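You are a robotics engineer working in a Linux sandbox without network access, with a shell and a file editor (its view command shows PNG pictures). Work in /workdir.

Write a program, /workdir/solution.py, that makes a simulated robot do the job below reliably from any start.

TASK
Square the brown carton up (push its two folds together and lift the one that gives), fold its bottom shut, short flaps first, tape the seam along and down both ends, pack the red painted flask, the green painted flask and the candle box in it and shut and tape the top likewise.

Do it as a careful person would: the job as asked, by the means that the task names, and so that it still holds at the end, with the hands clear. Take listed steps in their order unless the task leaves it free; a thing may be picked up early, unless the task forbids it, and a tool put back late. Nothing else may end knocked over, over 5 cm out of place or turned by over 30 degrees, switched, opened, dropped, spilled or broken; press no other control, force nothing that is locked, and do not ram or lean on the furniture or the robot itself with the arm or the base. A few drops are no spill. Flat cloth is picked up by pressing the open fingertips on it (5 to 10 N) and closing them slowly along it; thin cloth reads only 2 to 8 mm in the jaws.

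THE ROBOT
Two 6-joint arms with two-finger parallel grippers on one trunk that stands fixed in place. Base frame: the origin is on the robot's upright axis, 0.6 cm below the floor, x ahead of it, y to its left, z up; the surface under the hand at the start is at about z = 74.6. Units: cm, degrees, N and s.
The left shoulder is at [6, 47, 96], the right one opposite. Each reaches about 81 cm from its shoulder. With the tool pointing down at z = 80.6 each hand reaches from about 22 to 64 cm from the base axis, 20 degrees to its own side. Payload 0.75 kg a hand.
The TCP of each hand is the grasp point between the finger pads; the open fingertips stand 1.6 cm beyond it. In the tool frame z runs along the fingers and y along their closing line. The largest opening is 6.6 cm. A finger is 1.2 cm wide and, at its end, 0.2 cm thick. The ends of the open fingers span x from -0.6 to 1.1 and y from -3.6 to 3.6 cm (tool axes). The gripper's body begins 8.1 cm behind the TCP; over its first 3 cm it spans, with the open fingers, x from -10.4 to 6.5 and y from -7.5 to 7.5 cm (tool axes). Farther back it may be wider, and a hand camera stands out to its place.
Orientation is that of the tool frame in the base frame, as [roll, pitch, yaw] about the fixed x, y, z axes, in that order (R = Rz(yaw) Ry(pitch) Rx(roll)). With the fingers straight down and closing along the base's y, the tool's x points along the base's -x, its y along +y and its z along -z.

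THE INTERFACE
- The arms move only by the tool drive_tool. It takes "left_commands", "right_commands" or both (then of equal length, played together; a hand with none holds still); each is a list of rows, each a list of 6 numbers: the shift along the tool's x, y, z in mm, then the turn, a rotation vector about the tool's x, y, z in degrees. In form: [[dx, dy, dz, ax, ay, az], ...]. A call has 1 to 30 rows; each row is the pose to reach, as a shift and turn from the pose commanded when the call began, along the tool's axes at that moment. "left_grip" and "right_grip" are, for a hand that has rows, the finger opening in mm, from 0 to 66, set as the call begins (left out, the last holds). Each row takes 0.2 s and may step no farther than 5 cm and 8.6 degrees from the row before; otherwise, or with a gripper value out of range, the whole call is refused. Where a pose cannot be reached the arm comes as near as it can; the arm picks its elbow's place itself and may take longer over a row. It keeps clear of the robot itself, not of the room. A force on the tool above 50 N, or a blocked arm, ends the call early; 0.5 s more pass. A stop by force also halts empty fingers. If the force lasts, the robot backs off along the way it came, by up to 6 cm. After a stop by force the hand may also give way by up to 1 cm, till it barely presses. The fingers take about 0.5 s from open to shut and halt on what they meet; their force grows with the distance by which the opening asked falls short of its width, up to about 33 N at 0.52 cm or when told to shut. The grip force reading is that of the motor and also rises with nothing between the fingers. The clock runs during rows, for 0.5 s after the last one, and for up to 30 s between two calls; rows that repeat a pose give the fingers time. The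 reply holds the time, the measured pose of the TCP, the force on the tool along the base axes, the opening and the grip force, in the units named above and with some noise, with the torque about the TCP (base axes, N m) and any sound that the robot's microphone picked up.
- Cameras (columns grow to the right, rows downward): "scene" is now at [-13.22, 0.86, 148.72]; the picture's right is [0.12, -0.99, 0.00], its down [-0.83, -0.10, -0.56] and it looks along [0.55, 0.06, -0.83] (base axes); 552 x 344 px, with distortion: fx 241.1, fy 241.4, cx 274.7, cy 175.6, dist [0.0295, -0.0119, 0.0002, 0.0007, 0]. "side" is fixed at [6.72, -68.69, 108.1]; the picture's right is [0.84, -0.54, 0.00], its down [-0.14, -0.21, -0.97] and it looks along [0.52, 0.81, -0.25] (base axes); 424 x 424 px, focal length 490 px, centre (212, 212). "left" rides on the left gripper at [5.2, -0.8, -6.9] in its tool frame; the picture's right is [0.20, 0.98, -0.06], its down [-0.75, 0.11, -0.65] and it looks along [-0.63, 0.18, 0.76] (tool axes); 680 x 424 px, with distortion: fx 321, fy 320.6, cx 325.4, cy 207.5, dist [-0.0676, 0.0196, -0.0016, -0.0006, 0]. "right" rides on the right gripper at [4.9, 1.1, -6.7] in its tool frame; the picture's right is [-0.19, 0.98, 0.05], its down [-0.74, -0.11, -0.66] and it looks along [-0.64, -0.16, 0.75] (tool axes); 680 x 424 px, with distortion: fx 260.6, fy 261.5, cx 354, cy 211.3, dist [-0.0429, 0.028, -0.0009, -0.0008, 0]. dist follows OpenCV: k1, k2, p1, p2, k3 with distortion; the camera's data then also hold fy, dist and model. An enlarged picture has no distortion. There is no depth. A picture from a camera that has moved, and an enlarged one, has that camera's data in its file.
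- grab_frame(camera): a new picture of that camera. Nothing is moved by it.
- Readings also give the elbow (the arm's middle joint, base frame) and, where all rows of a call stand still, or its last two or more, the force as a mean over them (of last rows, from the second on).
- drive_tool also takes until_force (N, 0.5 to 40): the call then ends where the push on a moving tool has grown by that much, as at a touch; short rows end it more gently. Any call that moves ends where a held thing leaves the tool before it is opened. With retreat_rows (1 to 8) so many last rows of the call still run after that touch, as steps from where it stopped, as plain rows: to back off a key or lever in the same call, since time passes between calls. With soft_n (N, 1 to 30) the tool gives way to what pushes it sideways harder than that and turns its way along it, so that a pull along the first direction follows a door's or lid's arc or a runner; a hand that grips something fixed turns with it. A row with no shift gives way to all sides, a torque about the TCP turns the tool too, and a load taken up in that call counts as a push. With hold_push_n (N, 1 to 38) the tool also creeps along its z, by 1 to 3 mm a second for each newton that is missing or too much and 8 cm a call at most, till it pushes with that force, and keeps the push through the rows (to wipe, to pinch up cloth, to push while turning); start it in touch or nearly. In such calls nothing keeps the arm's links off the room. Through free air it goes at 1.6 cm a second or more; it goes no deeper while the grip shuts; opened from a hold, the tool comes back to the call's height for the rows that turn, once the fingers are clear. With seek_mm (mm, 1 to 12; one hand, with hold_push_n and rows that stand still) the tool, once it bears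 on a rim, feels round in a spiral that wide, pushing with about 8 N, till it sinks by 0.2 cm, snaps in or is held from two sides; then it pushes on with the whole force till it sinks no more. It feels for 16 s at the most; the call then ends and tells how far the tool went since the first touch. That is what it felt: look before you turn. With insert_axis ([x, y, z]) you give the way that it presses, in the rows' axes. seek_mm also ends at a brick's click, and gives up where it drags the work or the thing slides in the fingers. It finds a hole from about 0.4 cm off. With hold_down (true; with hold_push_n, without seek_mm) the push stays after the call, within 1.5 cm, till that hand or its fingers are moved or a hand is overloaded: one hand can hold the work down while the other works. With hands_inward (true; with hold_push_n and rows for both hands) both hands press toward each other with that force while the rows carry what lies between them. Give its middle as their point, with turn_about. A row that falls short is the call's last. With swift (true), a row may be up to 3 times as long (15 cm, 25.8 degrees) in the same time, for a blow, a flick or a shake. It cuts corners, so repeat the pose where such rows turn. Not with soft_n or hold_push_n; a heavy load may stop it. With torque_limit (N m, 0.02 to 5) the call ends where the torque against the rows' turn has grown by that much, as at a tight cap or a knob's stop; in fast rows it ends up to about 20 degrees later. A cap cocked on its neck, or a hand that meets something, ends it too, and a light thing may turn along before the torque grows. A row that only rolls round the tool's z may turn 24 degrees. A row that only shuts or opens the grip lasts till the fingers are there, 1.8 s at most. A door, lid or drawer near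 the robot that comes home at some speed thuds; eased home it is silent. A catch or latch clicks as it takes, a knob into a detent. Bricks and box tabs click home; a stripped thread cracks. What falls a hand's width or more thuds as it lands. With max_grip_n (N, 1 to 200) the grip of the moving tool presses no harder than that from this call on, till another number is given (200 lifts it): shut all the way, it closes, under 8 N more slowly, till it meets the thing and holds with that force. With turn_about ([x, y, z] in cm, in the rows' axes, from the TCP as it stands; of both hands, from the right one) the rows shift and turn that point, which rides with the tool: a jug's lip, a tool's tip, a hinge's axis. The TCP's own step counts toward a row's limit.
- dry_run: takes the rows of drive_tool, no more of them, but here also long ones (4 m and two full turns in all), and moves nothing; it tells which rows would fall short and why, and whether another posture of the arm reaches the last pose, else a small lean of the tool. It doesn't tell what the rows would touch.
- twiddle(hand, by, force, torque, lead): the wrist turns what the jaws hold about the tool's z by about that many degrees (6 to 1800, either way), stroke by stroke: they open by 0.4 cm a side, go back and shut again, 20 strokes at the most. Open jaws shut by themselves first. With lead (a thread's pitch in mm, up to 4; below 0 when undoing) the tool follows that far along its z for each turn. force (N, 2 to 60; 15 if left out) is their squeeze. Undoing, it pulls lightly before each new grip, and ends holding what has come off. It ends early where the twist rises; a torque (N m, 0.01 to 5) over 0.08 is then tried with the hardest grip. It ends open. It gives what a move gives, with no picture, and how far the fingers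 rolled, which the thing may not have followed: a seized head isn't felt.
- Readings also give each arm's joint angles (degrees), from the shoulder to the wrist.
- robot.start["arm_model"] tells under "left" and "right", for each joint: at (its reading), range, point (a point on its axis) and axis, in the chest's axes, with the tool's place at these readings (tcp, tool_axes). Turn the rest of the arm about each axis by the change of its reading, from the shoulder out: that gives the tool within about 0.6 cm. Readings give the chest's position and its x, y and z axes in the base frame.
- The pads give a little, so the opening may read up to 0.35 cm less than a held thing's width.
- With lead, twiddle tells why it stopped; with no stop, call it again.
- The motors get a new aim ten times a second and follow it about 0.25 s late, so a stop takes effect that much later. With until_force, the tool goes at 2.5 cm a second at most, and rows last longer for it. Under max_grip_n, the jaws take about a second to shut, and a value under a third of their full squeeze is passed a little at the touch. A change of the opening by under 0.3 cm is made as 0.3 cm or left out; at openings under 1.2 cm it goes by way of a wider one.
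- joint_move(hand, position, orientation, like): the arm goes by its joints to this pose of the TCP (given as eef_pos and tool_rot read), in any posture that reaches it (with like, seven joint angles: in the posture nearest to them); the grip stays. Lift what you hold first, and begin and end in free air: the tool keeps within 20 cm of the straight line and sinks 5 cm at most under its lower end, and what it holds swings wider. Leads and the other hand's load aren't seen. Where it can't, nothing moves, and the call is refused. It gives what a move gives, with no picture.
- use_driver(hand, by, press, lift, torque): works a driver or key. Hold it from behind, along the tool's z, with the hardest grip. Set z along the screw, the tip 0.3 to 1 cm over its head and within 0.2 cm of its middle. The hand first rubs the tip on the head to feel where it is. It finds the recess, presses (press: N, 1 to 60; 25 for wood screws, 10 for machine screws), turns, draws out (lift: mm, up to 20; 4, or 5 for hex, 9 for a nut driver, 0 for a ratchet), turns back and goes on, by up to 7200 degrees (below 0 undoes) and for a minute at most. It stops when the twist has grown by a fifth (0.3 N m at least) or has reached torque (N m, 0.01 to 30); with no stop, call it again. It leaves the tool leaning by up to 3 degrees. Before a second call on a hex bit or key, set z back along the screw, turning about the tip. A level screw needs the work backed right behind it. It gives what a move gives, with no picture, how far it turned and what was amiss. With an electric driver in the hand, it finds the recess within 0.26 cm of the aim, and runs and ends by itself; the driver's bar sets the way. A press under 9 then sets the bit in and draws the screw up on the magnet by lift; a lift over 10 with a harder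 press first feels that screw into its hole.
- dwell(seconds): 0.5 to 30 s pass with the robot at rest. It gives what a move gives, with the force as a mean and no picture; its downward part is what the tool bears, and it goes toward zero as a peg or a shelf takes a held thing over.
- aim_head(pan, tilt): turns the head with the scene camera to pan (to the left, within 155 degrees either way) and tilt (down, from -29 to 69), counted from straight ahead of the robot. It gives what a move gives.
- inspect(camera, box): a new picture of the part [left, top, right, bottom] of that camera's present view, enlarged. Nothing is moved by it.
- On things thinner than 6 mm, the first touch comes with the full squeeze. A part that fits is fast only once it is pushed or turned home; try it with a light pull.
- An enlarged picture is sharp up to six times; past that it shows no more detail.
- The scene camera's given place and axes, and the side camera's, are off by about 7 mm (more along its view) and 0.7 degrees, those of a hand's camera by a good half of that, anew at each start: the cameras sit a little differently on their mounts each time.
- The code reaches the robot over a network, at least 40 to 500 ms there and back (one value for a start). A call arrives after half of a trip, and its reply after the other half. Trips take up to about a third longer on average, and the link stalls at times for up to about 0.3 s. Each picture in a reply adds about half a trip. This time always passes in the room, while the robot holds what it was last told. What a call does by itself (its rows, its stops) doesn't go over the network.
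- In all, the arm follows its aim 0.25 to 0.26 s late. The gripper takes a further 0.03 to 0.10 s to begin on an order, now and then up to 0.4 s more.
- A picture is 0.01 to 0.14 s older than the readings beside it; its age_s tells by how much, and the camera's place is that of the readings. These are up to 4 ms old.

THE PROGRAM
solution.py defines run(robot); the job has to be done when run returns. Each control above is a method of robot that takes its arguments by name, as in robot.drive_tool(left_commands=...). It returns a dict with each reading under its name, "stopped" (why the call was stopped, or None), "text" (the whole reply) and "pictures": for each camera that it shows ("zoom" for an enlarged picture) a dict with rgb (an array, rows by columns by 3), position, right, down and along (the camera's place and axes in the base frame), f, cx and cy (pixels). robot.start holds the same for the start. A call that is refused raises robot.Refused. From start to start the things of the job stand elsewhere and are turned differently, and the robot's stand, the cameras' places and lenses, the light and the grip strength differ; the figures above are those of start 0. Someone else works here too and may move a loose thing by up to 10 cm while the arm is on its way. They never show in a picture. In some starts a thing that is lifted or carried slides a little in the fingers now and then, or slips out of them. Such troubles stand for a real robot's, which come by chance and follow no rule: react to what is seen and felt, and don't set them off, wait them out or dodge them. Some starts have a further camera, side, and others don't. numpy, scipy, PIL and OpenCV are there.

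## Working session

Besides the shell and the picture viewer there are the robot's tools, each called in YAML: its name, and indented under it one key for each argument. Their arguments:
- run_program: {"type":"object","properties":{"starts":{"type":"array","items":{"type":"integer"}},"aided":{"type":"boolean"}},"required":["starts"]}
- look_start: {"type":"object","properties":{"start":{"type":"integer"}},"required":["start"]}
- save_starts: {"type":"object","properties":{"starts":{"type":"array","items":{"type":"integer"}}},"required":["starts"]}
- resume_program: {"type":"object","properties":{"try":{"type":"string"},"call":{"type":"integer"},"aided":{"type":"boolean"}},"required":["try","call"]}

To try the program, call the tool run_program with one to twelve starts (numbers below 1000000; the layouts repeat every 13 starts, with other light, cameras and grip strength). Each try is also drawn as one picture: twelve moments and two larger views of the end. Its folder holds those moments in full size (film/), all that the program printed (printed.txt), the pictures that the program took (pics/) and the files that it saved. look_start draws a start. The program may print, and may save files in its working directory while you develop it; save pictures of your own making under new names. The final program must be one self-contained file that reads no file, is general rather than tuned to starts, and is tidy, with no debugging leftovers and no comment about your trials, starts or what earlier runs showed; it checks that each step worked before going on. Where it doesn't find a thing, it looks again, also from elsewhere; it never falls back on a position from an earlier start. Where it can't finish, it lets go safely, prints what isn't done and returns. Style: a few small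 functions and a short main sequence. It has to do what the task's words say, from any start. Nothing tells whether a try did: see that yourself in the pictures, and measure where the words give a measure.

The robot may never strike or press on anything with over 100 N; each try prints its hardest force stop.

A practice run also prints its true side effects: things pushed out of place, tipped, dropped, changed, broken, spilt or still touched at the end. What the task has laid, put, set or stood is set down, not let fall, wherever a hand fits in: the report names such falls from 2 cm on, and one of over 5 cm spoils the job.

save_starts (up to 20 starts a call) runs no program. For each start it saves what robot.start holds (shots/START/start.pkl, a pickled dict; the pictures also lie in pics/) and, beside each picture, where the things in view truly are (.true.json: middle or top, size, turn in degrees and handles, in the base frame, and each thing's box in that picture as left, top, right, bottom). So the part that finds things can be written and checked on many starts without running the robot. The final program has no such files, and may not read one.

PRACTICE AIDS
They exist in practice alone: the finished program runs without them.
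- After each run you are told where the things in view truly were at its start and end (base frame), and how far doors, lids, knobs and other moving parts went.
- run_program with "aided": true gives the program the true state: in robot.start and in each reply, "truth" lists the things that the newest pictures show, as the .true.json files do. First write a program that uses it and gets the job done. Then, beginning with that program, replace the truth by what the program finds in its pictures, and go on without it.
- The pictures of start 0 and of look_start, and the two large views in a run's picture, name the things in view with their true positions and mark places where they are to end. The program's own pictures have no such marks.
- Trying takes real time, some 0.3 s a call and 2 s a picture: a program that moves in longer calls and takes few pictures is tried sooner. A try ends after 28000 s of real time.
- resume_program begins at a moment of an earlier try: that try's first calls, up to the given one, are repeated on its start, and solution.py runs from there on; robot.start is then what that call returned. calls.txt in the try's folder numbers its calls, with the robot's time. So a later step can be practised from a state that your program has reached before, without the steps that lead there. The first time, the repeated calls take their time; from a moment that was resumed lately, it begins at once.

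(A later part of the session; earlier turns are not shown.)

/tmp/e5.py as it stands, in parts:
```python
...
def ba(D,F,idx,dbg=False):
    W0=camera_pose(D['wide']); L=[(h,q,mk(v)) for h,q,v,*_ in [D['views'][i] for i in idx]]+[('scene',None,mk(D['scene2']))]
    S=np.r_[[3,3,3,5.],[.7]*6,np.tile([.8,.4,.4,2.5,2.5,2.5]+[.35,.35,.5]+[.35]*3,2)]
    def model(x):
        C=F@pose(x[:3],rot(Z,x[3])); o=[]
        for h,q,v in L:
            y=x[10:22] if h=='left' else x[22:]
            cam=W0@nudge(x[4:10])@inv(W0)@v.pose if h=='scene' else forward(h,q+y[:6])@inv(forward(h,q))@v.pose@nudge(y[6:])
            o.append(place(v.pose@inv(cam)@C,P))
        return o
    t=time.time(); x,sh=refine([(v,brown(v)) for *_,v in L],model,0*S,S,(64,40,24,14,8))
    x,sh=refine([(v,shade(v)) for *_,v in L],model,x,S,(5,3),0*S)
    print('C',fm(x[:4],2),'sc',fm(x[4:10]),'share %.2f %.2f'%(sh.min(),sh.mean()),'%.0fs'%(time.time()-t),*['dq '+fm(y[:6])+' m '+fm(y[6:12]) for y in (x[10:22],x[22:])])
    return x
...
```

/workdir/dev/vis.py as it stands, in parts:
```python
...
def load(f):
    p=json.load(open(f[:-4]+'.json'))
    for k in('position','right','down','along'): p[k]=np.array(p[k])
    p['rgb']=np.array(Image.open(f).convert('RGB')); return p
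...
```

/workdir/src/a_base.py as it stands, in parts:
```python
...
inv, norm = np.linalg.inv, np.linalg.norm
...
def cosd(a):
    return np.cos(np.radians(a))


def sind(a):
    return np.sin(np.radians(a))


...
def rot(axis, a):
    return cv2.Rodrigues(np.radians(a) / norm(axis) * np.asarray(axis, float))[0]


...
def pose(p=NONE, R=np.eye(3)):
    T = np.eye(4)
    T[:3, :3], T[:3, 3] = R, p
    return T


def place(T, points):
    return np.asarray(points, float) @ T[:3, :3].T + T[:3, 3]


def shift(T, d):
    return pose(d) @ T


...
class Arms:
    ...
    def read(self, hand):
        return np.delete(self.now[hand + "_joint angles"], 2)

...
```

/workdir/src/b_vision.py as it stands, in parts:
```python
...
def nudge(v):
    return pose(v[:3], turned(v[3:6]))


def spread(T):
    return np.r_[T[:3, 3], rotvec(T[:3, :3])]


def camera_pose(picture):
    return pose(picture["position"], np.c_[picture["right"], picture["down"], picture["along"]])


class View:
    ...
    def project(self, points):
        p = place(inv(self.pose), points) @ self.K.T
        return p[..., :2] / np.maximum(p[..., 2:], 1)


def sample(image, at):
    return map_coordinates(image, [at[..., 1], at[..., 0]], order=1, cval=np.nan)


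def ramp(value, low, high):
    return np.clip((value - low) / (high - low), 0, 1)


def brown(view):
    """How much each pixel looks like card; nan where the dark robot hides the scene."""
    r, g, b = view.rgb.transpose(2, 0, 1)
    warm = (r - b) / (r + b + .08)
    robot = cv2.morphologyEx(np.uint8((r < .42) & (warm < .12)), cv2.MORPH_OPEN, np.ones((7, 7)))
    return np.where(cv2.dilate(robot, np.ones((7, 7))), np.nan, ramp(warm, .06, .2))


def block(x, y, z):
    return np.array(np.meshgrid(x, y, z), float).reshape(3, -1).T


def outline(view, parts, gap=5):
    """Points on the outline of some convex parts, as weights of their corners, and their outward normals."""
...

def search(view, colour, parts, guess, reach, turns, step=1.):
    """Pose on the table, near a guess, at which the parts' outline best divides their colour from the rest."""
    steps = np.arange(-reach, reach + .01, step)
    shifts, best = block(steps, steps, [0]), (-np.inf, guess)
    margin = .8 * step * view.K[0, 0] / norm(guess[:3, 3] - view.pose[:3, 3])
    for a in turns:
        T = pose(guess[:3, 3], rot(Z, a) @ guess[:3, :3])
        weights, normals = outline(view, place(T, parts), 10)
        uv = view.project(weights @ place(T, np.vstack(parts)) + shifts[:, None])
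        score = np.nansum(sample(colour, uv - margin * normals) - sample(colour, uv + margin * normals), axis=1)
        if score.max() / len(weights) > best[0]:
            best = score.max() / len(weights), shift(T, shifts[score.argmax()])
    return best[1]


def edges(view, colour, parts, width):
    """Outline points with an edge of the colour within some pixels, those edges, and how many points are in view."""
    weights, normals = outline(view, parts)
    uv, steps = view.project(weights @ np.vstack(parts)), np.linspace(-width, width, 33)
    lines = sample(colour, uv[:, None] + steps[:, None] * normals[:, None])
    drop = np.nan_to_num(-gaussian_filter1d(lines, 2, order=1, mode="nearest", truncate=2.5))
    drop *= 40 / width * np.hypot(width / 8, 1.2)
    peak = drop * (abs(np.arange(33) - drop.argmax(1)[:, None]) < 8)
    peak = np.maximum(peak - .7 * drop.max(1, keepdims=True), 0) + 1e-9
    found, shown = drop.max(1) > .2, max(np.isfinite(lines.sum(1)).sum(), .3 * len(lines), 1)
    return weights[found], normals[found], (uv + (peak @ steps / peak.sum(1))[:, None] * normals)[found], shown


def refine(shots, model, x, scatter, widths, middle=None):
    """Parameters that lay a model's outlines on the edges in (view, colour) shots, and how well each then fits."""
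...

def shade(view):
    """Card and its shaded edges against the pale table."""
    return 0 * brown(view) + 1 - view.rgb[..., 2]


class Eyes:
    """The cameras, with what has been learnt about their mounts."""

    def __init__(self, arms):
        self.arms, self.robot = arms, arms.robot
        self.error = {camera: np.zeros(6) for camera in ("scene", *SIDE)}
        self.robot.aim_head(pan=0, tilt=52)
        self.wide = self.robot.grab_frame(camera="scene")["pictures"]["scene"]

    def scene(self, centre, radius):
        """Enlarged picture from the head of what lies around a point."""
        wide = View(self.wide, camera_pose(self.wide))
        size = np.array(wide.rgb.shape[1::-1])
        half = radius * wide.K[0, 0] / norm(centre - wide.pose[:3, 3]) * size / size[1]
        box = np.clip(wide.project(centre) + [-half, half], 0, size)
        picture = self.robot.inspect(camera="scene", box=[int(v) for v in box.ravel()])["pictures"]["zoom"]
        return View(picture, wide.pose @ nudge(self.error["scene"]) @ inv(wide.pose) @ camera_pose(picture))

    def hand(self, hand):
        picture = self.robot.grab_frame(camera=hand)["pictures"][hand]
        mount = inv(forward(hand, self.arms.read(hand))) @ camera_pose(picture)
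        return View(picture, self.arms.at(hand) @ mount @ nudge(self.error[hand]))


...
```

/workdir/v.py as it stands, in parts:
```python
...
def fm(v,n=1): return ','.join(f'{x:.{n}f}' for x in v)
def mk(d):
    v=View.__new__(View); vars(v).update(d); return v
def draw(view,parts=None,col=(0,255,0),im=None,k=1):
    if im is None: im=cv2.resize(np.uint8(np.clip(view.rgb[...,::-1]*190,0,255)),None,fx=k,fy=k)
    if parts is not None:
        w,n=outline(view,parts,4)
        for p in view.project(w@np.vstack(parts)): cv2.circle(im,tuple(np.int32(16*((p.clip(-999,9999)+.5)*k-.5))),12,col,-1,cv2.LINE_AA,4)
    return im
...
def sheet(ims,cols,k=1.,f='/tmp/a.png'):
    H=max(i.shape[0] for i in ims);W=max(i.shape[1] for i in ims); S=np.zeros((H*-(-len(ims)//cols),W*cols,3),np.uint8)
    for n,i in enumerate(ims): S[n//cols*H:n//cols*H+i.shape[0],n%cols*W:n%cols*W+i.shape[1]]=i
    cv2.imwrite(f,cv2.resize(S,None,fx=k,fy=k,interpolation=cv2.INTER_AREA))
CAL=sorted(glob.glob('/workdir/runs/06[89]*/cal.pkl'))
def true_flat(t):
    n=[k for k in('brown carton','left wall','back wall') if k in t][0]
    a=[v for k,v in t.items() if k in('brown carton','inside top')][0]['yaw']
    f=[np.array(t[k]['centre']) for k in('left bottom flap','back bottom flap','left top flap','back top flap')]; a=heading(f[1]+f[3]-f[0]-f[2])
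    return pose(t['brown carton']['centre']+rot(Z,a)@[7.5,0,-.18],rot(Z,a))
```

View /tmp/a.png

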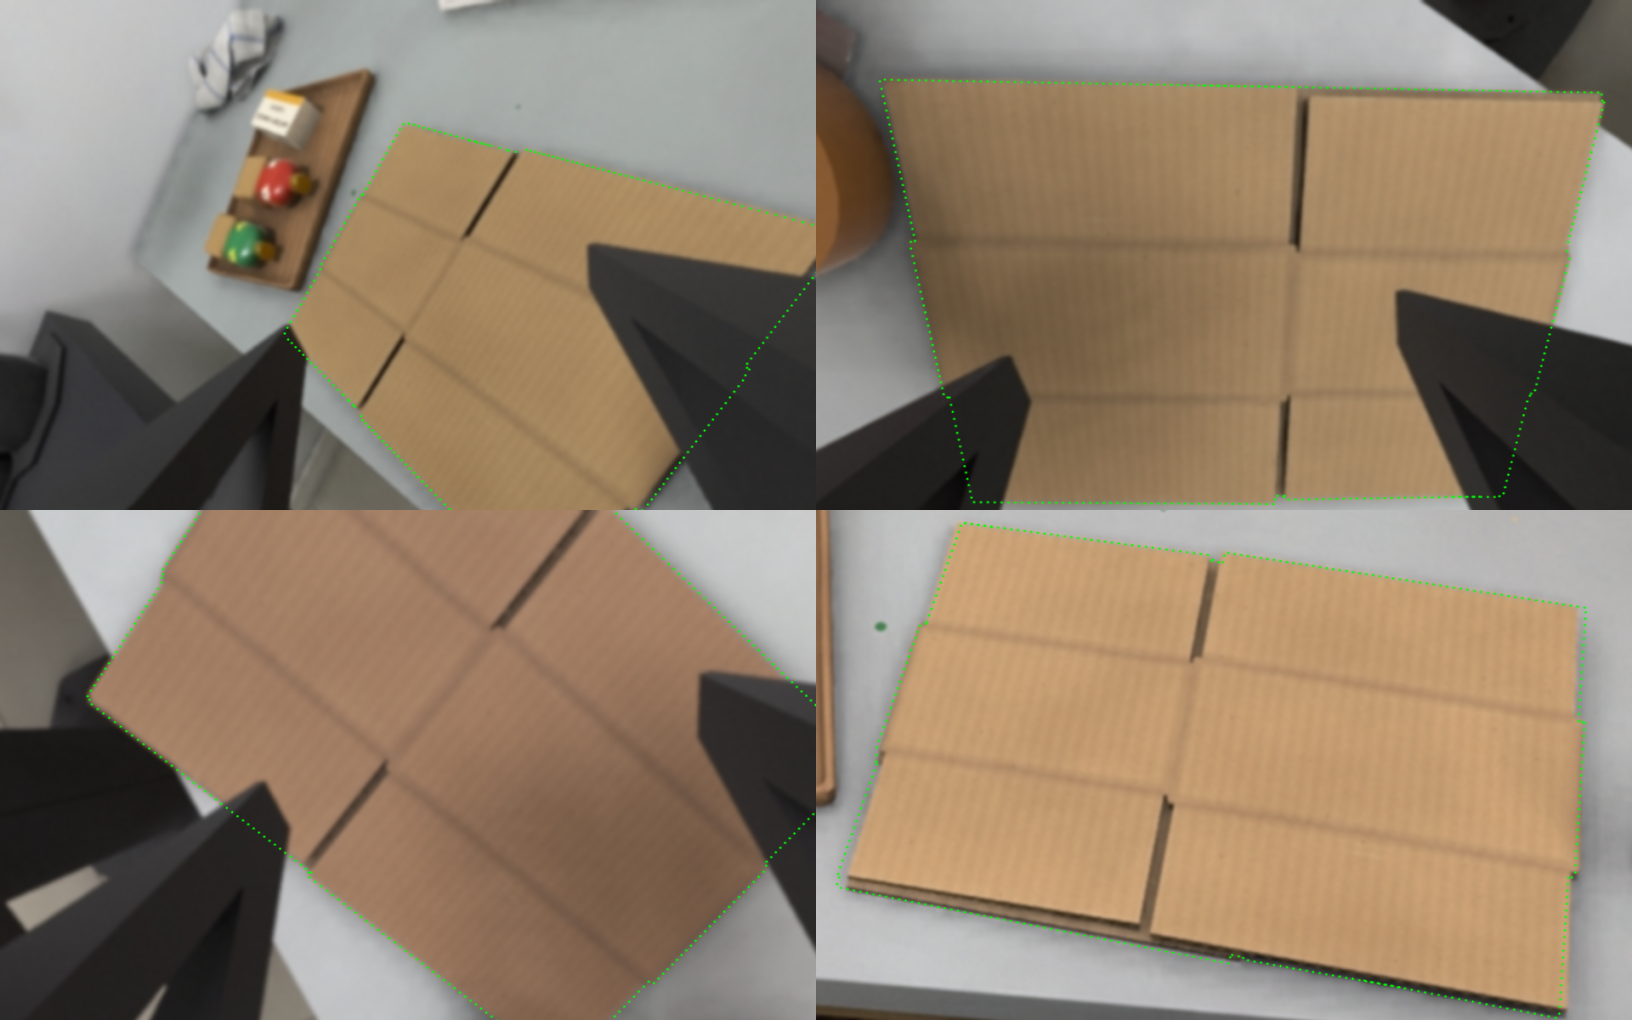

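```bash
cd /workdir && cat src/c_steps.py
```

```text
# ---------------------------------------------------------------- shutting and taping

GUN_GRIP = pose([-4.6, -1.87, .4], rot(Y, -27) @ DOWN)
ROLLER = np.array([14.5, -5.2, .1])
HOLD_DOWN = 18


def flap_axes(side, a):
    """Directions along a flap that is folded in by a, and out of its outer face."""
    return Z * cosd(a) - side * sind(a), side * cosd(a) + Z * sind(a)


def on_flap(side, a, r, off=BOARD / 2):
    """Point of the box frame r from a flap's crease and off its middle plane."""
    along, out = flap_axes(side, a)
    return np.r_[side[:2] * HALF, -.35 * abs(side[0])] + r * along + off * out


def fold_short_flaps(arms, box):
    """Both hands push the short flaps in; the right one's open fingers end up holding both."""
    def left(a, off=.6, up=0, r=6.2, aside=2):
        return tips(box, on_flap(X, a, r, off) + [0, aside, up], 180, 52)

    def right(a, off=BOARD / 2, up=0):
        p = on_flap(-X, a, 6.6, off) + [3.3, 2, up]
        return tips(box, p, -90, np.interp(p[2], [0, 7], [0, 14]))

    def forces(side, angles):
        return [-box[:3, :3] @ flap_axes(side, a)[1] * min(4, a / 5) for a in angles]

    arms.fly([left(0, 2.5, 7), left(95)], [right(0, 2.5, 4), right(90)], left_grip=0, right_grip=66)
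    arms.move(left(0, 2.5), right(0, 2.5), step=1.)
    A = [0, 12, 25, 38, 50]
    arms.move([left(a) for a in A], [right(a) for a in A], step=.5, push={"left": forces(X, A), "right": forces(-X, A)})
    dbg('short 50')
    A = [65, 80, 100]
    arms.move(left=[left(a) for a in A], step=.7, push={"left": forces(X, A)})
    arms.move(left=[left(70), left(40), left(40, r=5, aside=-1)], step=1.2)
    A = [60, 80, 95]
    arms.move(left=[left(a, r=5, aside=-1) for a in A], step=.7, push={"left": forces(X, A)})
    dbg('reseat')
    A = [65, 80, 90]
    arms.move(right=[right(a) for a in A], step=.7, push={"right": forces(-X, A)})
    dbg('short 90')
    arms.move(left=shift(left(95, up=3, r=5, aside=-1), 9 * box[:3, 0]), right=right(90), push={"right": -6 * Z}, step=1.2)


def brace(box, s, tilt, a=90, off=BOARD / 2):
    """Pose of the open left hand with one fingertip on the left flap and, once that is flat, one on its wall."""
    p = on_flap(-Y, a, 6.6 * cosd(tilt) - BOARD, off) + [s, -3.3 * cosd(tilt), -3.3 * sind(tilt)]
    return tips(box, p, 90, tilt, 90)


def straddle(box, s, up=0., a=90):
    """Pose of the open left hand with one fingertip on the left flap and, once that is flat, one on the right."""
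    return tips(box, on_flap(-Y, a, HALF[1] - 3.3 + (90 - a) / 30) + [s, 3.3, up], 180, 12)


def pinch(box, a, s=6.5, slant=60):
    """Pose of the left hand holding the left flap, leaning toward the near end."""
    along, out = flap_axes(-Y, a)
    z = -X * sind(slant) - along * cosd(slant)
    return box @ pose(on_flap(-Y, a, 5.8, 0) + s * X, np.c_[np.cross(out, z), out, z])


def take_flap(arms, hand, way):
    """Pinch a flap at the first of some poses."""
    arms.fly(**{hand: [way[0] @ pose(-8 * Z), *way], hand + "_grip": 45})
    arms.move(**{hand: way[0]}, step=1.)
    arms.grip(hand, 0)
    dbg(f'pinch {arms.opening(hand)}', False)


def leave_flap(arms, hand):
    arms.grip(hand, 30)
    arms.move(**{hand: arms.goal(hand) @ pose(-8 * Z)})


def fold_long_flaps(arms, box, splay=15):
    """The left hand folds its flap over the held short ones, the right hand the other; the left one holds both."""
    def left(*angle):
        return brace(box, 7, 42, *angle)

    def right(a, away=0):
        return tips(box, on_flap(Y, a, 6.4 - abs(a) / 45, .6) + [2, away, 0], -80, 55)

    R = box[:3, :3]
    take_flap(arms, "left", [pinch(box, 0), pinch(box, 62)])
    A = [15, 30, 45, 62]
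    arms.move(left=[pinch(box, a) for a in A], push={"left": [-4 * R @ sum(flap_axes(-Y, a)) for a in A]}, step=.7)
    dbg('long 1')
    arms.move(left=pinch(box, 36), step=.7)
    leave_flap(arms, "left")
    arms.fly(left=[shift(left(15, 2), 7 * R[:, 0]), left(90)], left_grip=66)
    arms.move(left=left(15, 2))
    A = [30, 45, 60, 75, 90]
    arms.move(left=[left(a) for a in A], push={"left": [(30 - a) / 8 * R @ flap_axes(-Y, a)[1] for a in A]}, step=.7)
    arms.move(left=left(90), push={"left": -12 * Z}, step=.7)
    dbg('long 1 flat')
    arms.move(right=tips(box, [-3, 2, 10], -90, 20))
    outside = right(-splay, splay / 17)
    arms.fly(right=[shift(outside, (4 + splay / 10) * Z), outside, right(90)], right_grip=0, point=TIP * Z)
    arms.move(right=[outside, right(-splay)])
    A = np.linspace(-splay, 90, 15)
    push = np.array([-np.clip((a + splay / 2) / 7, 0, 6) * R @ flap_axes(Y, a)[1] for a in A])
    arms.move(left(90), [right(a) for a in A], step=.6, push={"left": -push * [1, 1, 0] - 12 * Z, "right": push})
    arms.move(right=right(90), push={"right": -10 * Z})
    dbg('both flat')
    arms.move(left=[left(a) for a in (90, 70, 50, 30)] + [shift(left(30), 4 * Z)], step=1.)
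    arms.fly(left=[straddle(box, 7, 3, 25), straddle(box, 7)], step=1.5, point=TIP * Z)
    dbg('over')
    A = [25, 45, 60, 75, 90]
    arms.move(left=[straddle(box, 7, 0, a) for a in A], push={"left": [(25 - a) / 10 * Z for a in A]}, step=.7)
    arms.move(left=straddle(box, 7), push={"left": -HOLD_DOWN * Z})
    dbg('straddle')
    arms.move(right=shift(right(90), R @ [-4, 9, 7]), step=1.2)


def gun_at(box, s, z, lean):
    """TCP pose with the roller's axis at s along the seam and z over the creases, the gun leaning forward."""
    R = rot(Y, lean) @ np.c_[-Z, -X, Y]
    return box @ pose([s, 0, z] - R @ ROLLER, R) @ GUN_GRIP


def take_gun(arms, gun):
    G = gun @ GUN_GRIP
    arms.fly(right=[shift(G, 12 * Z), G], right_grip=50)
    arms.move(right=shift(G, 3 * Z))
    arms.move(right=shift(G, .3 * Z), step=.7)
    arms.grip("right", 0)
    arm = arms.arm["right"]
    arm.load, arm.middle, arm.point = 5, np.array([-4, 1.9, 2]), place(inv(GUN_GRIP), ROLLER)
    arms.move(right=shift(G, 4 * Z), step=.8)
    arms.move(right=shift(G, 30 * Z))


def put_gun_back(arms, gun):
    G = gun @ GUN_GRIP
    arms.fly(right=[shift(G, 34 * Z), G], step=2.)
    arms.move(right=shift(G, 4 * Z))
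    arms.move(right=G, step=.6)
    arm = arms.arm["right"]
    arm.load, arm.point = 0, TIP * Z
    arms.move(right=G)
    arms.grip("right", 50)
    arms.move(right=shift(G, 12 * Z))


def roll_tape(arms, box, normal, first, last, pieces=1):
    """Roll the gun along a face, listening for the tape; gives the box frame as the roller found it."""
    on_top, R = normal[2] > 0, box[:3, :3]
    left, marks = None if on_top else arms.goal("left"), np.linspace(first, last, pieces + 1)
    for a, b in zip(marks, marks[1:]):
        for aside, harder in (0, 1), (0, 1.25), (1.3, 1.15), (-1.3, 1.15):
            frame, heard = shift(box, aside * R[:, 1]), len(arms.heard)
            force = R @ (harder * np.array([1.2, 0, -7]) if on_top else -harder * 4.6 * normal)
            push = {"right": force, "left": -.6 * force - HOLD_DOWN * Z}
            if not arms.arm["right"].force.any():
                arms.move(right=gun_at(frame, *a), step=.6)
            arms.move(left, [gun_at(frame, *a), gun_at(frame, *b)], push=push, step=.5)
            dbg(f'roll {fm(b)} {aside} miss {fm(R.T@arms.miss("right"))} F {real_force():.1f}', False)
            if norm(arms.miss("right")) > 3:
                raise Failed("the tape gun caught on the box")
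            if any("rip" in sound for sound in arms.heard[heard:]):
                break
            arms.move(left, [gun_at(frame, *b)] + [gun_at(shift(frame, R @ normal), *p) for p in (b, a)],
                      push={"left": -HOLD_DOWN * Z}, step=.8)
        else:
            raise Failed("the tape did not stick")
        box = frame
    felt = shift(box, R @ normal * (arms.miss("right") @ R @ normal))
    arms.move(left, gun_at(felt, *last), push={"left": -HOLD_DOWN * Z}, step=.6)
    return felt


def tape_seam(arms, box):
    """One strip from the far end wall along the seam and down the near one, while the left hand holds the box."""
    def hover(*points):
        arms.move(right=[gun_at(felt, *p) for p in points], step=.8)

    def lift_left():
        arms.move(left=[shift(arms.goal("left"), box[:3, :3] @ d) for d in (NONE, 2 * Z, [2, -2, 6])], step=1.2)
        arms.park("left")

    end, top, foot, felt = HALF[0] + BOARD / 2 + 1.2, BOARD / 2 + 1.2, -3.9, box
    along, ahead = -15, 60
    back = next((a for a in range(-42, -20, 2) if stretch("right", gun_at(box, -end, foot, a)) < 65), -20)
    print('# lean',back)
    if not SKIP: arms.fly(right=[gun_at(box, *p) for p in [(-end - 3, 5, along), (-end, foot, back), (9, top, along)]], step=2.)
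    hover((-end - 2, foot, back))
    felt = roll_tape(arms, felt, -X, (-end, foot, back), (-end, .4, back))
    hover((-end - .5, .4, back), (-end - .5, top + 1.5, along), (-8.3, top + 1.5, along))
    felt = roll_tape(arms, felt, Z, (-8.3, top, along), (.3, top, along), 3)
    lift_left()
    felt = roll_tape(arms, felt, Z, (.3, top, along), (8.5, top, along), 3)
    hover((9, top + 1.5, along))
    arms.drive({"right": arms.sweep("right", gun_at(felt, end + 1.2, top + 1, ahead), True, arms.arm["right"].point, 1.)})
    hover((end + 1.2, -.8, ahead))
    dbg('corner')
    hold = tips(box, [3, -3.5, BOARD / 2], 165, 14)
    arms.fly(left=[shift(hold, 6 * Z), hold])
    arms.move(left=[hold] * 2, push={"left": [NONE, -HOLD_DOWN * Z]}, step=.8)
    felt = roll_tape(arms, felt, X, (end, -.8, ahead), (end, foot - .5, ahead))
    hover((end + 2, foot, ahead))
    lift_left()
    hover((end + 6, top + 6, 45))
    dbg('cut')


def turn_over(arms, box, spot):
    """Lift the box between the hands, roll it half a turn about the left fingertip and set it on its bottom."""
    def hands(frame, a=0, gap=0.):
        rolled, wall = frame @ pose(R=rot(Y, -a)), (HALF[1] + BOARD + gap) * Y
        return tips(frame, -wall, 98, 75), tips(rolled, wall + 1.5 * Z, -90, 75 + a / 6, 208)

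    def carry(way, step):
        squeeze = .88 * np.array([place(right, TIP * Z) - place(left, TIP * Z) for left, right in way])
        arms.move(*zip(*way), step=step, turn=4., push={"left": squeeze, "right": -squeeze})

    start, end = shift(box, -8.3 * Z), shift(spot, (8.3 + BOARD / 2) * Z)
    a = 180
    way = [hands(start)] + [hands(shift(blend(start, end, k), 7 * Z), a * k) for k in np.linspace(0, 1, 19)]
    way.append(hands(end, a))
    arms.fly(*zip(hands(shift(start, 17 * Z), gap=6), *way), left_grip=0, right_grip=66)
    arms.move(*hands(start, gap=2))
    arms.move(*way[0], step=.7)
    carry(way[:1], .5)
    carry(way[1:2], .8)
    dbg('lift')
    carry(way[2:11], 1.)
    carry(way[11:-1], 1.)
    carry(way[-1:], .6)
    dbg('down')
    arms.move(*hands(end, a, 2), step=.7)
    arms.move(*hands(shift(end, 17 * Z), a, 7))
    arms.park(*SIDE)


def stand_up(arms, tube, spot):
    """Pinch the upper bottom flap of the lying tube and stand the tube at the spot, bottom up."""
    grip = pose([3, -8.3, HALF[1]], rot(Z, 20) @ np.c_[X, -Z, Y])
    end = spot @ pose((ON_FLAPS - WALL / 2) * Z, rot(X, -90))
    yaw = wrap(heading(spot[:3, 0]) - heading(tube[:3, 0]))
    a, b = tube[:3, 3] + 8 * Z, end[:3, 3] + 3 * Z
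    way = [tube] + [pose(a + k * (b - a), rot(Z, k * yaw) @ tube[:3, :3] @ rot(X, -90 * min(1, 1.5 * k)))
                    for k in np.linspace(0, 1, 13)] + [end]
    grip = max((grip @ pose(R=rot(Z, a)) for a in (0, 180)), key=lambda g: best_leeway("right", [T @ g for T in way]))
    way = [T @ grip for T in way]
    before = shift(way[0], -6 * tube[:3, 1])
    arms.fly(right=[shift(before, 12 * Z), before] + way, right_grip=40)
    arms.move(right=before)
    arms.move(right=way[0], step=1.2)
    arms.grip("right", 0)
    arms.move(right=way[1], step=1.)
    arms.move(right=way[2:-1])
    arms.move(right=shift(way[-1], .1 * Z), step=.6)
    dbg('stood')
    arms.grip("right", 25)
    arms.move(right=shift(way[-1], 8 * Z))
    arms.park("right")



def splay_flap(arms, box):
    """Bend the right flap outward, to make room for the hand that packs."""
    def right(a, off=-.6, up=0):
        return tips(box, on_flap(Y, a, 5.8, off) + [3, 0, up], -90, 0, 90)

    hold = pinch(box, 0, 3, 30)
    take_flap(arms, "left", [hold])
    arms.fly(right=[right(0, -3, 5), right(-95)], right_grip=0)
    arms.move(right=right(0, -3), step=1.)
    for A in np.linspace(0, -100, 10).reshape(2,5):
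      push = np.array([min(5, -a / 5) * box[:3, :3] @ flap_axes(Y, a)[1] for a in A])
      arms.move(hold, [right(a) for a in A], step=.6, push={"left": -push * [1, 1, 0] - 5 * Z, "right": push})
      dbg(f'splayed {A[-1]:.0f}')
    arms.move(hold, [right(-70), right(-40), right(-40, up=6)], step=.8)
    leave_flap(arms, "left")
    arms.park(*SIDE)


def hold_item(item, down=0., roll=0):
    """TCP pose for an item; the hand may be rolled about the fingertip on the item's left."""
    side = pose(3.3 * Y + (1.6 - down) * Z)
    return item @ side @ pose(R=rot(X, -roll)) @ inv(side) @ tips(np.eye(4), [1.4, 0, 1.6 - down], 0, 10)


def pick_item(arms, item, width):
    """One finger comes down beside the item and nudges it, so that the other just clears it."""
    item = max((item @ pose(R=rot(Z, a)) for a in (0, 180)), key=lambda T: best_leeway("left", [hold_item(T)]))
    slack = 3.3 - width / 2
    nudge, roll = (.7, 18) if slack < .8 else (0, 0)
    first, last = (item @ pose(y * Y) for y in ((nudge - slack, -nudge - slack) if roll else (0, 0)))
    arms.fly(left=[hold_item(first, -6, roll), hold_item(last)], left_grip=66)
    arms.move(left=hold_item(first, -1.5, roll))
    arms.move(left=[hold_item(first, 1.2, roll), hold_item(last, 1.2, roll)], step=.5)
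    dbg('nudged')
    arms.move(left=[hold_item(last, 1.2), hold_item(last, 2.2)], step=.5, turn=3.)
    arms.grip("left", 0)
    dbg(f'gripped {arms.opening("left")}')
    arms.move(left=hold_item(last, -3), step=.8)
    dbg(f'lifted {arms.opening("left")}')


def put_item(arms, box, s, z, roll):
    """Lower the held item crosswise into the box, rolled so that the hand keeps off the end flaps."""
    def at(s, z, roll, aside=0.):
        height = z + 1.6 * cosd(roll) + 2.3 * sind(roll) - ON_BOTTOM + 2 * BOARD
        return hold_item(box @ pose([s, aside, height], rot(Y, roll) @ rot(Z, 90)), 2.2)

    way = [at(-3.5, 18.5, 42, 1.2), at(-3, 9.5, 30, 1.2), at(-3, 8, 28), at(s, 4.3, roll), at(s, z, roll)]
    arms.fly(left=[shift(way[0], [2, 24, 0])] + way, step=2.)
    arms.move(left=way[0])
    arms.move(left=way[1:3], step=1., turn=3.)
    dbg('half in')
    arms.move(left=way[3:], step=.7, turn=3.)
    dbg('down')
    arms.grip("left", min(66, 10 * arms.opening("left") + 9))
    arms.move(left=way[-1] @ pose(-3.2 * Z), step=.7)
    arms.move(left=way[2::-1])
    dbg('out')
```

```bash
cd /workdir && cat > /tmp/e6.py <<'E'
exec(open('/workdir/v.py').read())
ims=[]
for k in 'tray','gun':
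  for f in CAL:
    D=pickle.load(open(f,'rb')); ims.append(draw(mk(D[k]))[:,60:500])
sheet(ims,4,1)
E
python3 /tmp/e6.py
```

```text
(no output)
```

View /tmp/a.png

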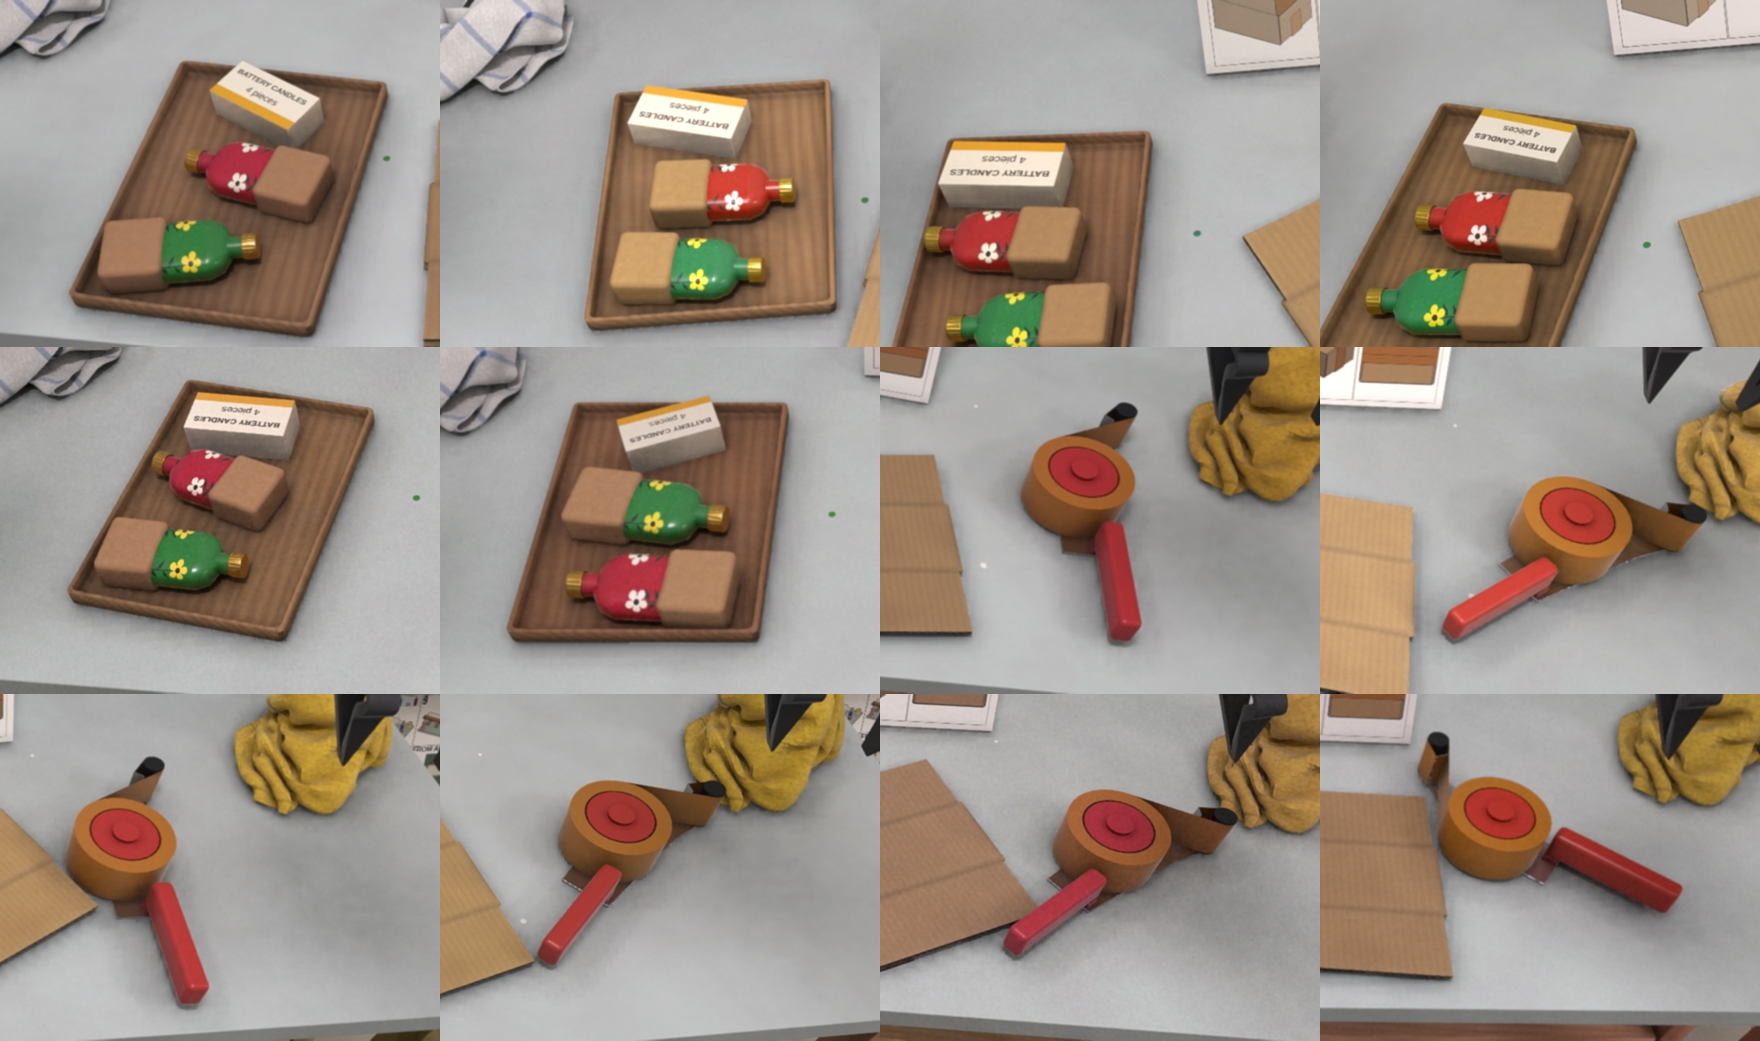

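```bash
cd /workdir && cat >> v.py <<'E'
def load(f):
    D=pickle.load(open(f,'rb')); x=pickle.load(open('/workdir/ba.pkl','rb'))[f]; W0=camera_pose(D['wide']); F=true_flat(D['truth'])@pose(.62*Z)
    G=F@inv(F@pose(x[:3],rot(Z,x[3])))
    for k in 'scene','tray','gun','scene2': D[k]=mk(D[k]); D[k].pose=G@W0@nudge(x[4:10])@inv(W0)@D[k].pose
    D['table']=F[2,3]-.62; D['F']=F
    return D
def tp(t): return pose(t['centre'],rot(Z,t['yaw']))
E
cp /tmp/ba.pkl . ; cat > /tmp/e6.py <<'E'
exec(open('/workdir/v.py').read())
ims=[]
for f in CAL[:2]+CAL[4:]:
    D=load(f); v=D['tray']; print([(k[:3],t.get('size')) for k,t in D['truth'].items() if any(w in k for w in('flask','candle','gun'))])
    for n in 'red painted flask','green painted flask','candle box':
        T=tp(D['truth'][n]); g=np.stack(np.meshgrid(np.arange(-8,8,1/30),np.arange(4,-4,-1/30),[1.6 if 'can' in n else 0]),-1)[:,:,0]
        uv=np.float32(v.project(place(T,g))); im=cv2.remap(draw(v),uv[...,0],uv[...,1],1); im[::30,::3]=255; im[::3,::30]=255; im[120]=im[:,240]=0; ims.append(im)
sheet(ims,3,1)
E
python3 /tmp/e6.py
```

```text
[('red', [12.4, 5.7, 3.2]), ('gre', [12.4, 5.7, 3.2]), ('can', [9.1, 4.6, 3.2]), ('red', [30.7, 12.5, 5.8])]
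[('red', [11.7, 5.4, 3.3]), ('gre', [11.7, 5.4, 3.3]), ('can', [9.6, 4.8, 2.8]), ('red', [30.7, 12.5, 5.8])]
[('red', [11.7, 5.4, 3.3]), ('gre', [11.7, 5.4, 3.3]), ('can', [9.0, 4.5, 3.2]), ('red', [30.7, 12.5, 5.8])]
[('red', [13.5, 6.2, 3.3]), ('gre', [13.5, 6.2, 3.3]), ('can', [8.6, 4.3, 3.2]), ('red', [30.7, 12.5, 5.8])]
```

View /tmp/a.png

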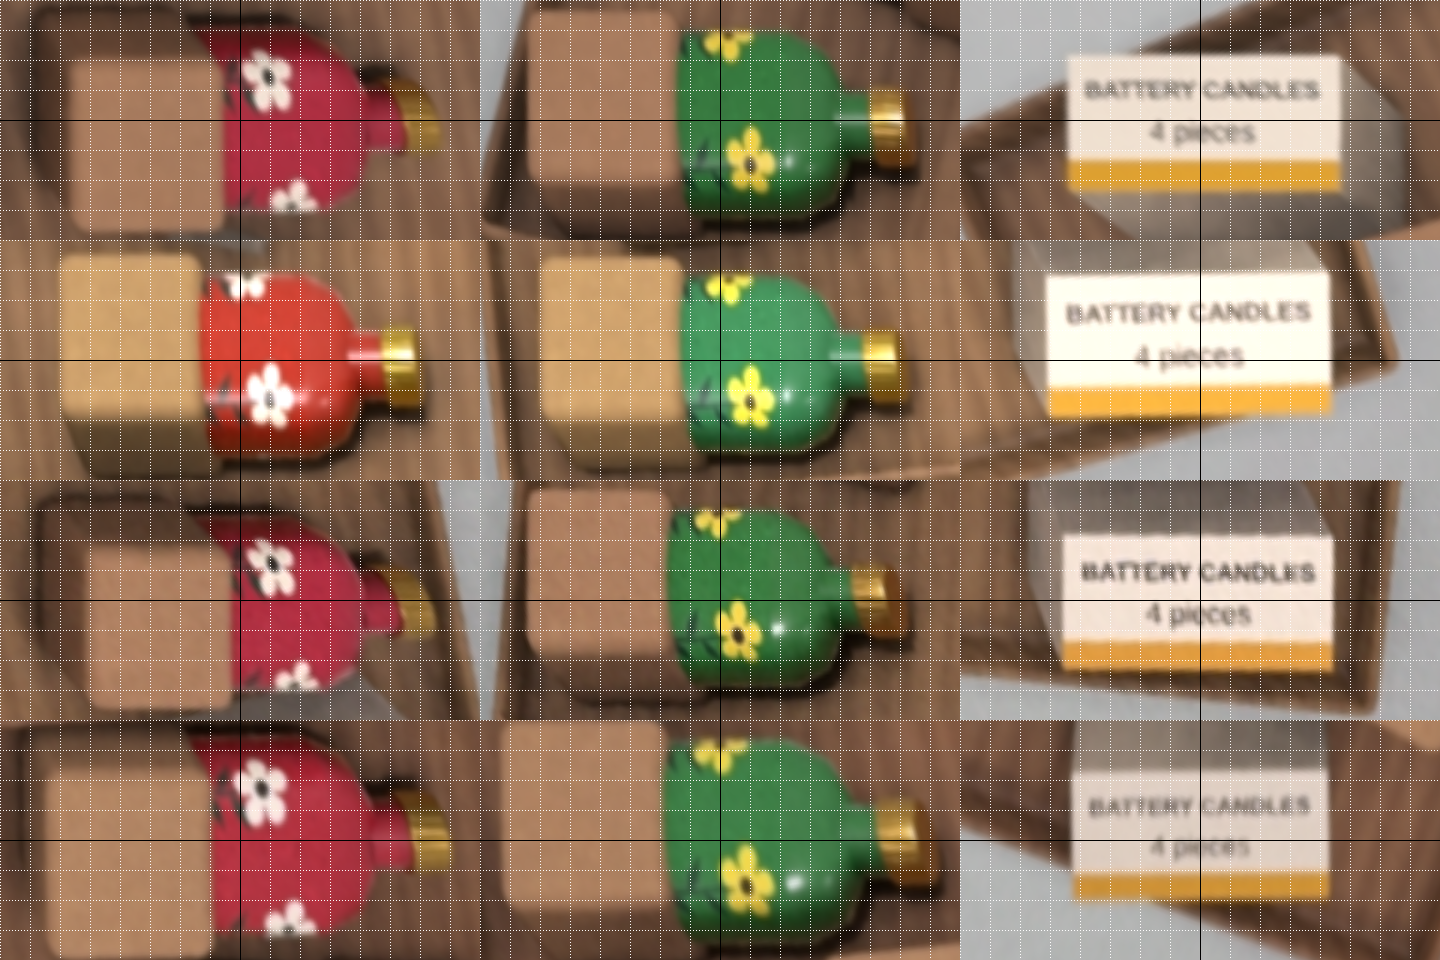

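```bash
cd /workdir && python3 - <<'E'
s=open('src/b_vision.py').read()
a=s.index('def search('); b=s.index('def edges(')
s=s[:a]+'''def search(shots, shapes, guess, reach, turns, step):
    """Pose on the table, near a guess, at which the shapes' outlines best divide their colours from the rest."""
    steps = np.arange(-reach, reach + .01, step)
    shifts, best = block(steps, steps, [0]), (-np.inf, guess)
    for a in turns:
        T, score = pose(guess[:3, 3], rot(Z, a) @ guess[:3, :3]), 0
        for (view, colour), parts in zip(shots, shapes):
            weights, normals = outline(view, place(T, parts), 8)
            uv = view.project(weights @ place(T, np.vstack(parts)) + shifts[:, None])
            margin = .8 * step * view.K[0, 0] / norm(guess[:3, 3] - view.pose[:3, 3]) * normals
            score += np.nansum(sample(colour, uv - margin) - sample(colour, uv + margin), axis=1) / len(weights)
        if score.max() > best[0]:
            best = score.max(), shift(T, shifts[score.argmax()])
    return best[1]


'''+s[b:]
a=s.index('def shade('); b=s.index('class Eyes')
s=s[:a]+'''def card(view):
    """Lit and shaded card alike against the pale table; finer than brown, but less choosy."""
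    return 0 * brown(view) + view.rgb @ [2, 0, -3]


def red(view):
    return ramp(view.rgb @ [1, -2, 1] / (view.rgb[..., 0] + .1), .15, .55)


def green(view):
    return ramp(view.rgb @ [-1, 1, 0] / (view.rgb[..., 1] + .1), -.05, .25)


def yellow(view):
    return ramp(view.rgb @ [0, 1, -1] / (view.rgb[..., 1] + .1), .3, .55)


def light(view):
    return 1.5 * np.log(view.rgb[..., 1] + .1)


def white(view):
    return 2.5 * view.rgb[..., 0].clip(.7, 1.2)


def ring(x, y, z, square=1.):
    """Corners of an oval across the x axis."""
    c = np.c_[cosd(np.arange(0, 360, 15)), sind(np.arange(0, 360, 15))]
    return np.c_[np.full(24, x), np.sign(c) * abs(c)**square * [y, z]]


def gun_shape():
    hub = ring(2.5, 3.7, 3.7)[:, ::-1] + [4, .3, 0]
    return [(red, [hub]), (red, [np.vstack([ring(x, 1.1, 1.75, .3) for x in (-15.3, -2.6)]) + [0, -1.87, 0]])]


def flask_shape(paint, size=0.):
    body = np.vstack([ring(-1.1, 2.75, 1.5, .6), ring(2, 2.75, 1.5, .6), ring(3.2, 2.1, 1.25, .8), ring(3.9, 1, .9)])
    neck = np.vstack([ring(3.5, .85, .85), ring(5.1, .85, .85)])
    k = [1 + size, 1 + size, 1]
    return [(paint, [k * body, k * neck]), (light, [k * block([-6.1, -1.2], [-2.7, 2.7], [1.55])])]


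def candles_shape(size=0.):
    k = [1 + size, 1 + size, 1]
    return [(colour, [k * block([-4.5, 4.5], [-2.25, y], [1.6])]) for colour, y in ((yellow, -1.27), (white, 2.25))]


def locate(views, shape, guess, reach, turns, sizes=(), scatter=(), step=.6):
    """Pose and sizes of a thing on the table and how well it fits; shape(*sizes) gives its (colour, parts)."""
    shots = [(view, colour(view)) for view in views for colour, _ in shape(*sizes)]
    found = search(shots, [parts for _, parts in shape(*sizes)] * len(views), guess, reach, turns, step)

    def at(x):
        return pose(found[:3, 3] + x[:3], rot(Z, x[3]) @ found[:3, :3])

    def model(x):
        return [[place(at(x), part) for part in parts] for _, parts in shape(*x[4:])] * len(views)

    x, share = refine(shots, model, np.r_[0., 0, 0, 0, sizes], np.r_[2, 2, .05, 8, scatter], (20 * step, 12 * step, 5, 3))
    return at(x), x[4:], share


'''+s[b:]
open('src/b_vision.py','w').write(s)
E
sed -i 's/shade(v)/card(v)/' /tmp/e5.py; export OMP_NUM_THREADS=1 OPENBLAS_NUM_THREADS=1; python3 /tmp/e5.py | tail -6; cp /tmp/ba.pkl .
cat > /tmp/e7.py <<'E'
exec(open('/workdir/v.py').read())
from functools import partial
ims=[]
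for f in CAL:
    D=load(f); o=[]; im=None
    for n,sh,z in ('red painted flask',partial(flask_shape,red),2.2),('green painted flask',partial(flask_shape,green),2.2),('candle box',candles_shape,2.05),('red tape gun',gun_shape,2.9):
        gun='gun' in n; v=D['gun' if gun else 'tray']; t=time.time()
        T,s,share=locate([v],sh,pose([46,-42 if gun else 25,D['table']+z]),15,range(0,360,8),*(((),()) if gun else ([0],[.06])))
        d=spread(inv(tp(D['truth'][n]))@T); o.append(f"{n[:3]} {fm(d[[0,1,5]])} "+('' if gun else f"L{(1+s[0])*(9 if 'can' in n else 12.4)-D['truth'][n]['size'][0]:.1f} ")+f"s {fm(share)}")
        if gun: ims.append(im); im=None
        for c,parts in sh(*s): im=draw(v,[place(T,p) for p in parts],(255,255,0),im)
    ims.append(im); print(' | '.join(o),'%.1fs'%(time.time()-t))
sheet([i[:,60:500] for i in ims[:8]],4)
E
python3 /tmp/e7.py
```

```text
C 0.45,0.11,0.11,-0.27 sc 0.1,-0.3,-1.0,0.3,-0.0,0.2 share 0.86 0.99 9s dq -0.0,-0.3,-0.2,1.5,-0.8,-4.9 m -0.2,0.2,0.7,-0.1,-0.2,0.0 dq -0.2,-0.0,-0.1,-0.8,0.6,1.7 m -0.3,0.2,-0.3,0.2,-0.5,-0.4
C 0.02,0.34,-0.15,-0.20 sc -0.2,0.3,-1.0,-0.2,0.1,0.8 share 0.69 0.96 9s dq -0.5,-0.2,0.6,1.5,-1.5,1.3 m 0.0,-0.2,0.1,-0.3,-0.3,-0.3 dq -1.9,-0.1,-0.1,4.4,0.6,2.0 m -0.4,-0.2,-0.1,-0.2,-0.2,-0.1
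C -0.03,0.54,0.07,0.10 sc 0.5,-0.5,1.1,0.5,-0.3,-0.4 share 0.87 0.96 9s dq 0.4,0.2,-0.1,-2.4,-0.6,0.4 m 0.2,0.1,0.0,0.2,0.0,-0.0 dq 0.1,0.1,-0.6,1.1,-1.1,1.9 m 0.0,-0.2,-0.4,-0.1,0.2,0.2
C 0.10,0.30,-0.08,0.11 sc 0.6,-0.3,0.5,-0.6,-0.0,0.3 share 0.82 0.97 10s dq -0.4,-0.2,0.3,1.1,-1.0,0.7 m -0.3,-0.2,0.5,-0.2,0.1,0.1 dq -0.9,-0.2,0.5,2.0,-1.5,1.4 m -0.1,0.0,0.1,-0.4,-0.3,-0.1
C -0.60,-0.17,0.12,0.72 sc 0.3,0.6,0.0,-0.6,-0.9,-1.6 share 0.43 0.95 10s dq -0.7,0.3,-0.1,-0.6,3.3,-3.5 m 0.8,-0.2,-0.3,-0.2,0.0,0.0 dq 1.9,0.2,-0.3,-2.9,-0.1,-3.5 m -0.2,-0.2,0.5,-0.0,0.1,0.0
C -0.10,-0.46,0.22,-0.47 sc -0.1,0.0,-0.7,-0.2,0.1,0.6 share 0.78 0.95 10s dq 1.1,0.0,-0.0,-2.9,0.7,3.2 m 0.1,-0.6,1.0,0.0,-0.0,-0.1 dq -0.3,-0.1,-0.5,1.3,2.4,-0.9 m -0.1,0.1,-0.2,0.0,0.3,0.2Traceback (most recent call last):
  File "/tmp/e7.py", line 8, in <module>
    T,s,share=locate([v],sh,pose([46,-42 if gun else 25,D['table']+z]),15,range(0,360,8),*(((),()) if gun else ([0],[.06])))
              ~~~~~~^^^^^^^^^^^^^^^^^^^^^^^^^^^^^^^^^^^^^^^^^^^^^^^^^^^^^^^^^^^^^^^^^^^^^^^^^^^^^^^^^^^^^^^^^^^^^^^^^^^^^^^^
  File "<string>", line 467, in locate
  File "<string>", line 364, in search
  File "<string>", line 55, in place
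ValueError: setting an array element with a sequence. The requested array has an inhomogeneous shape after 1 dimensions. The detected shape was (2,) + inhomogeneous part.
```

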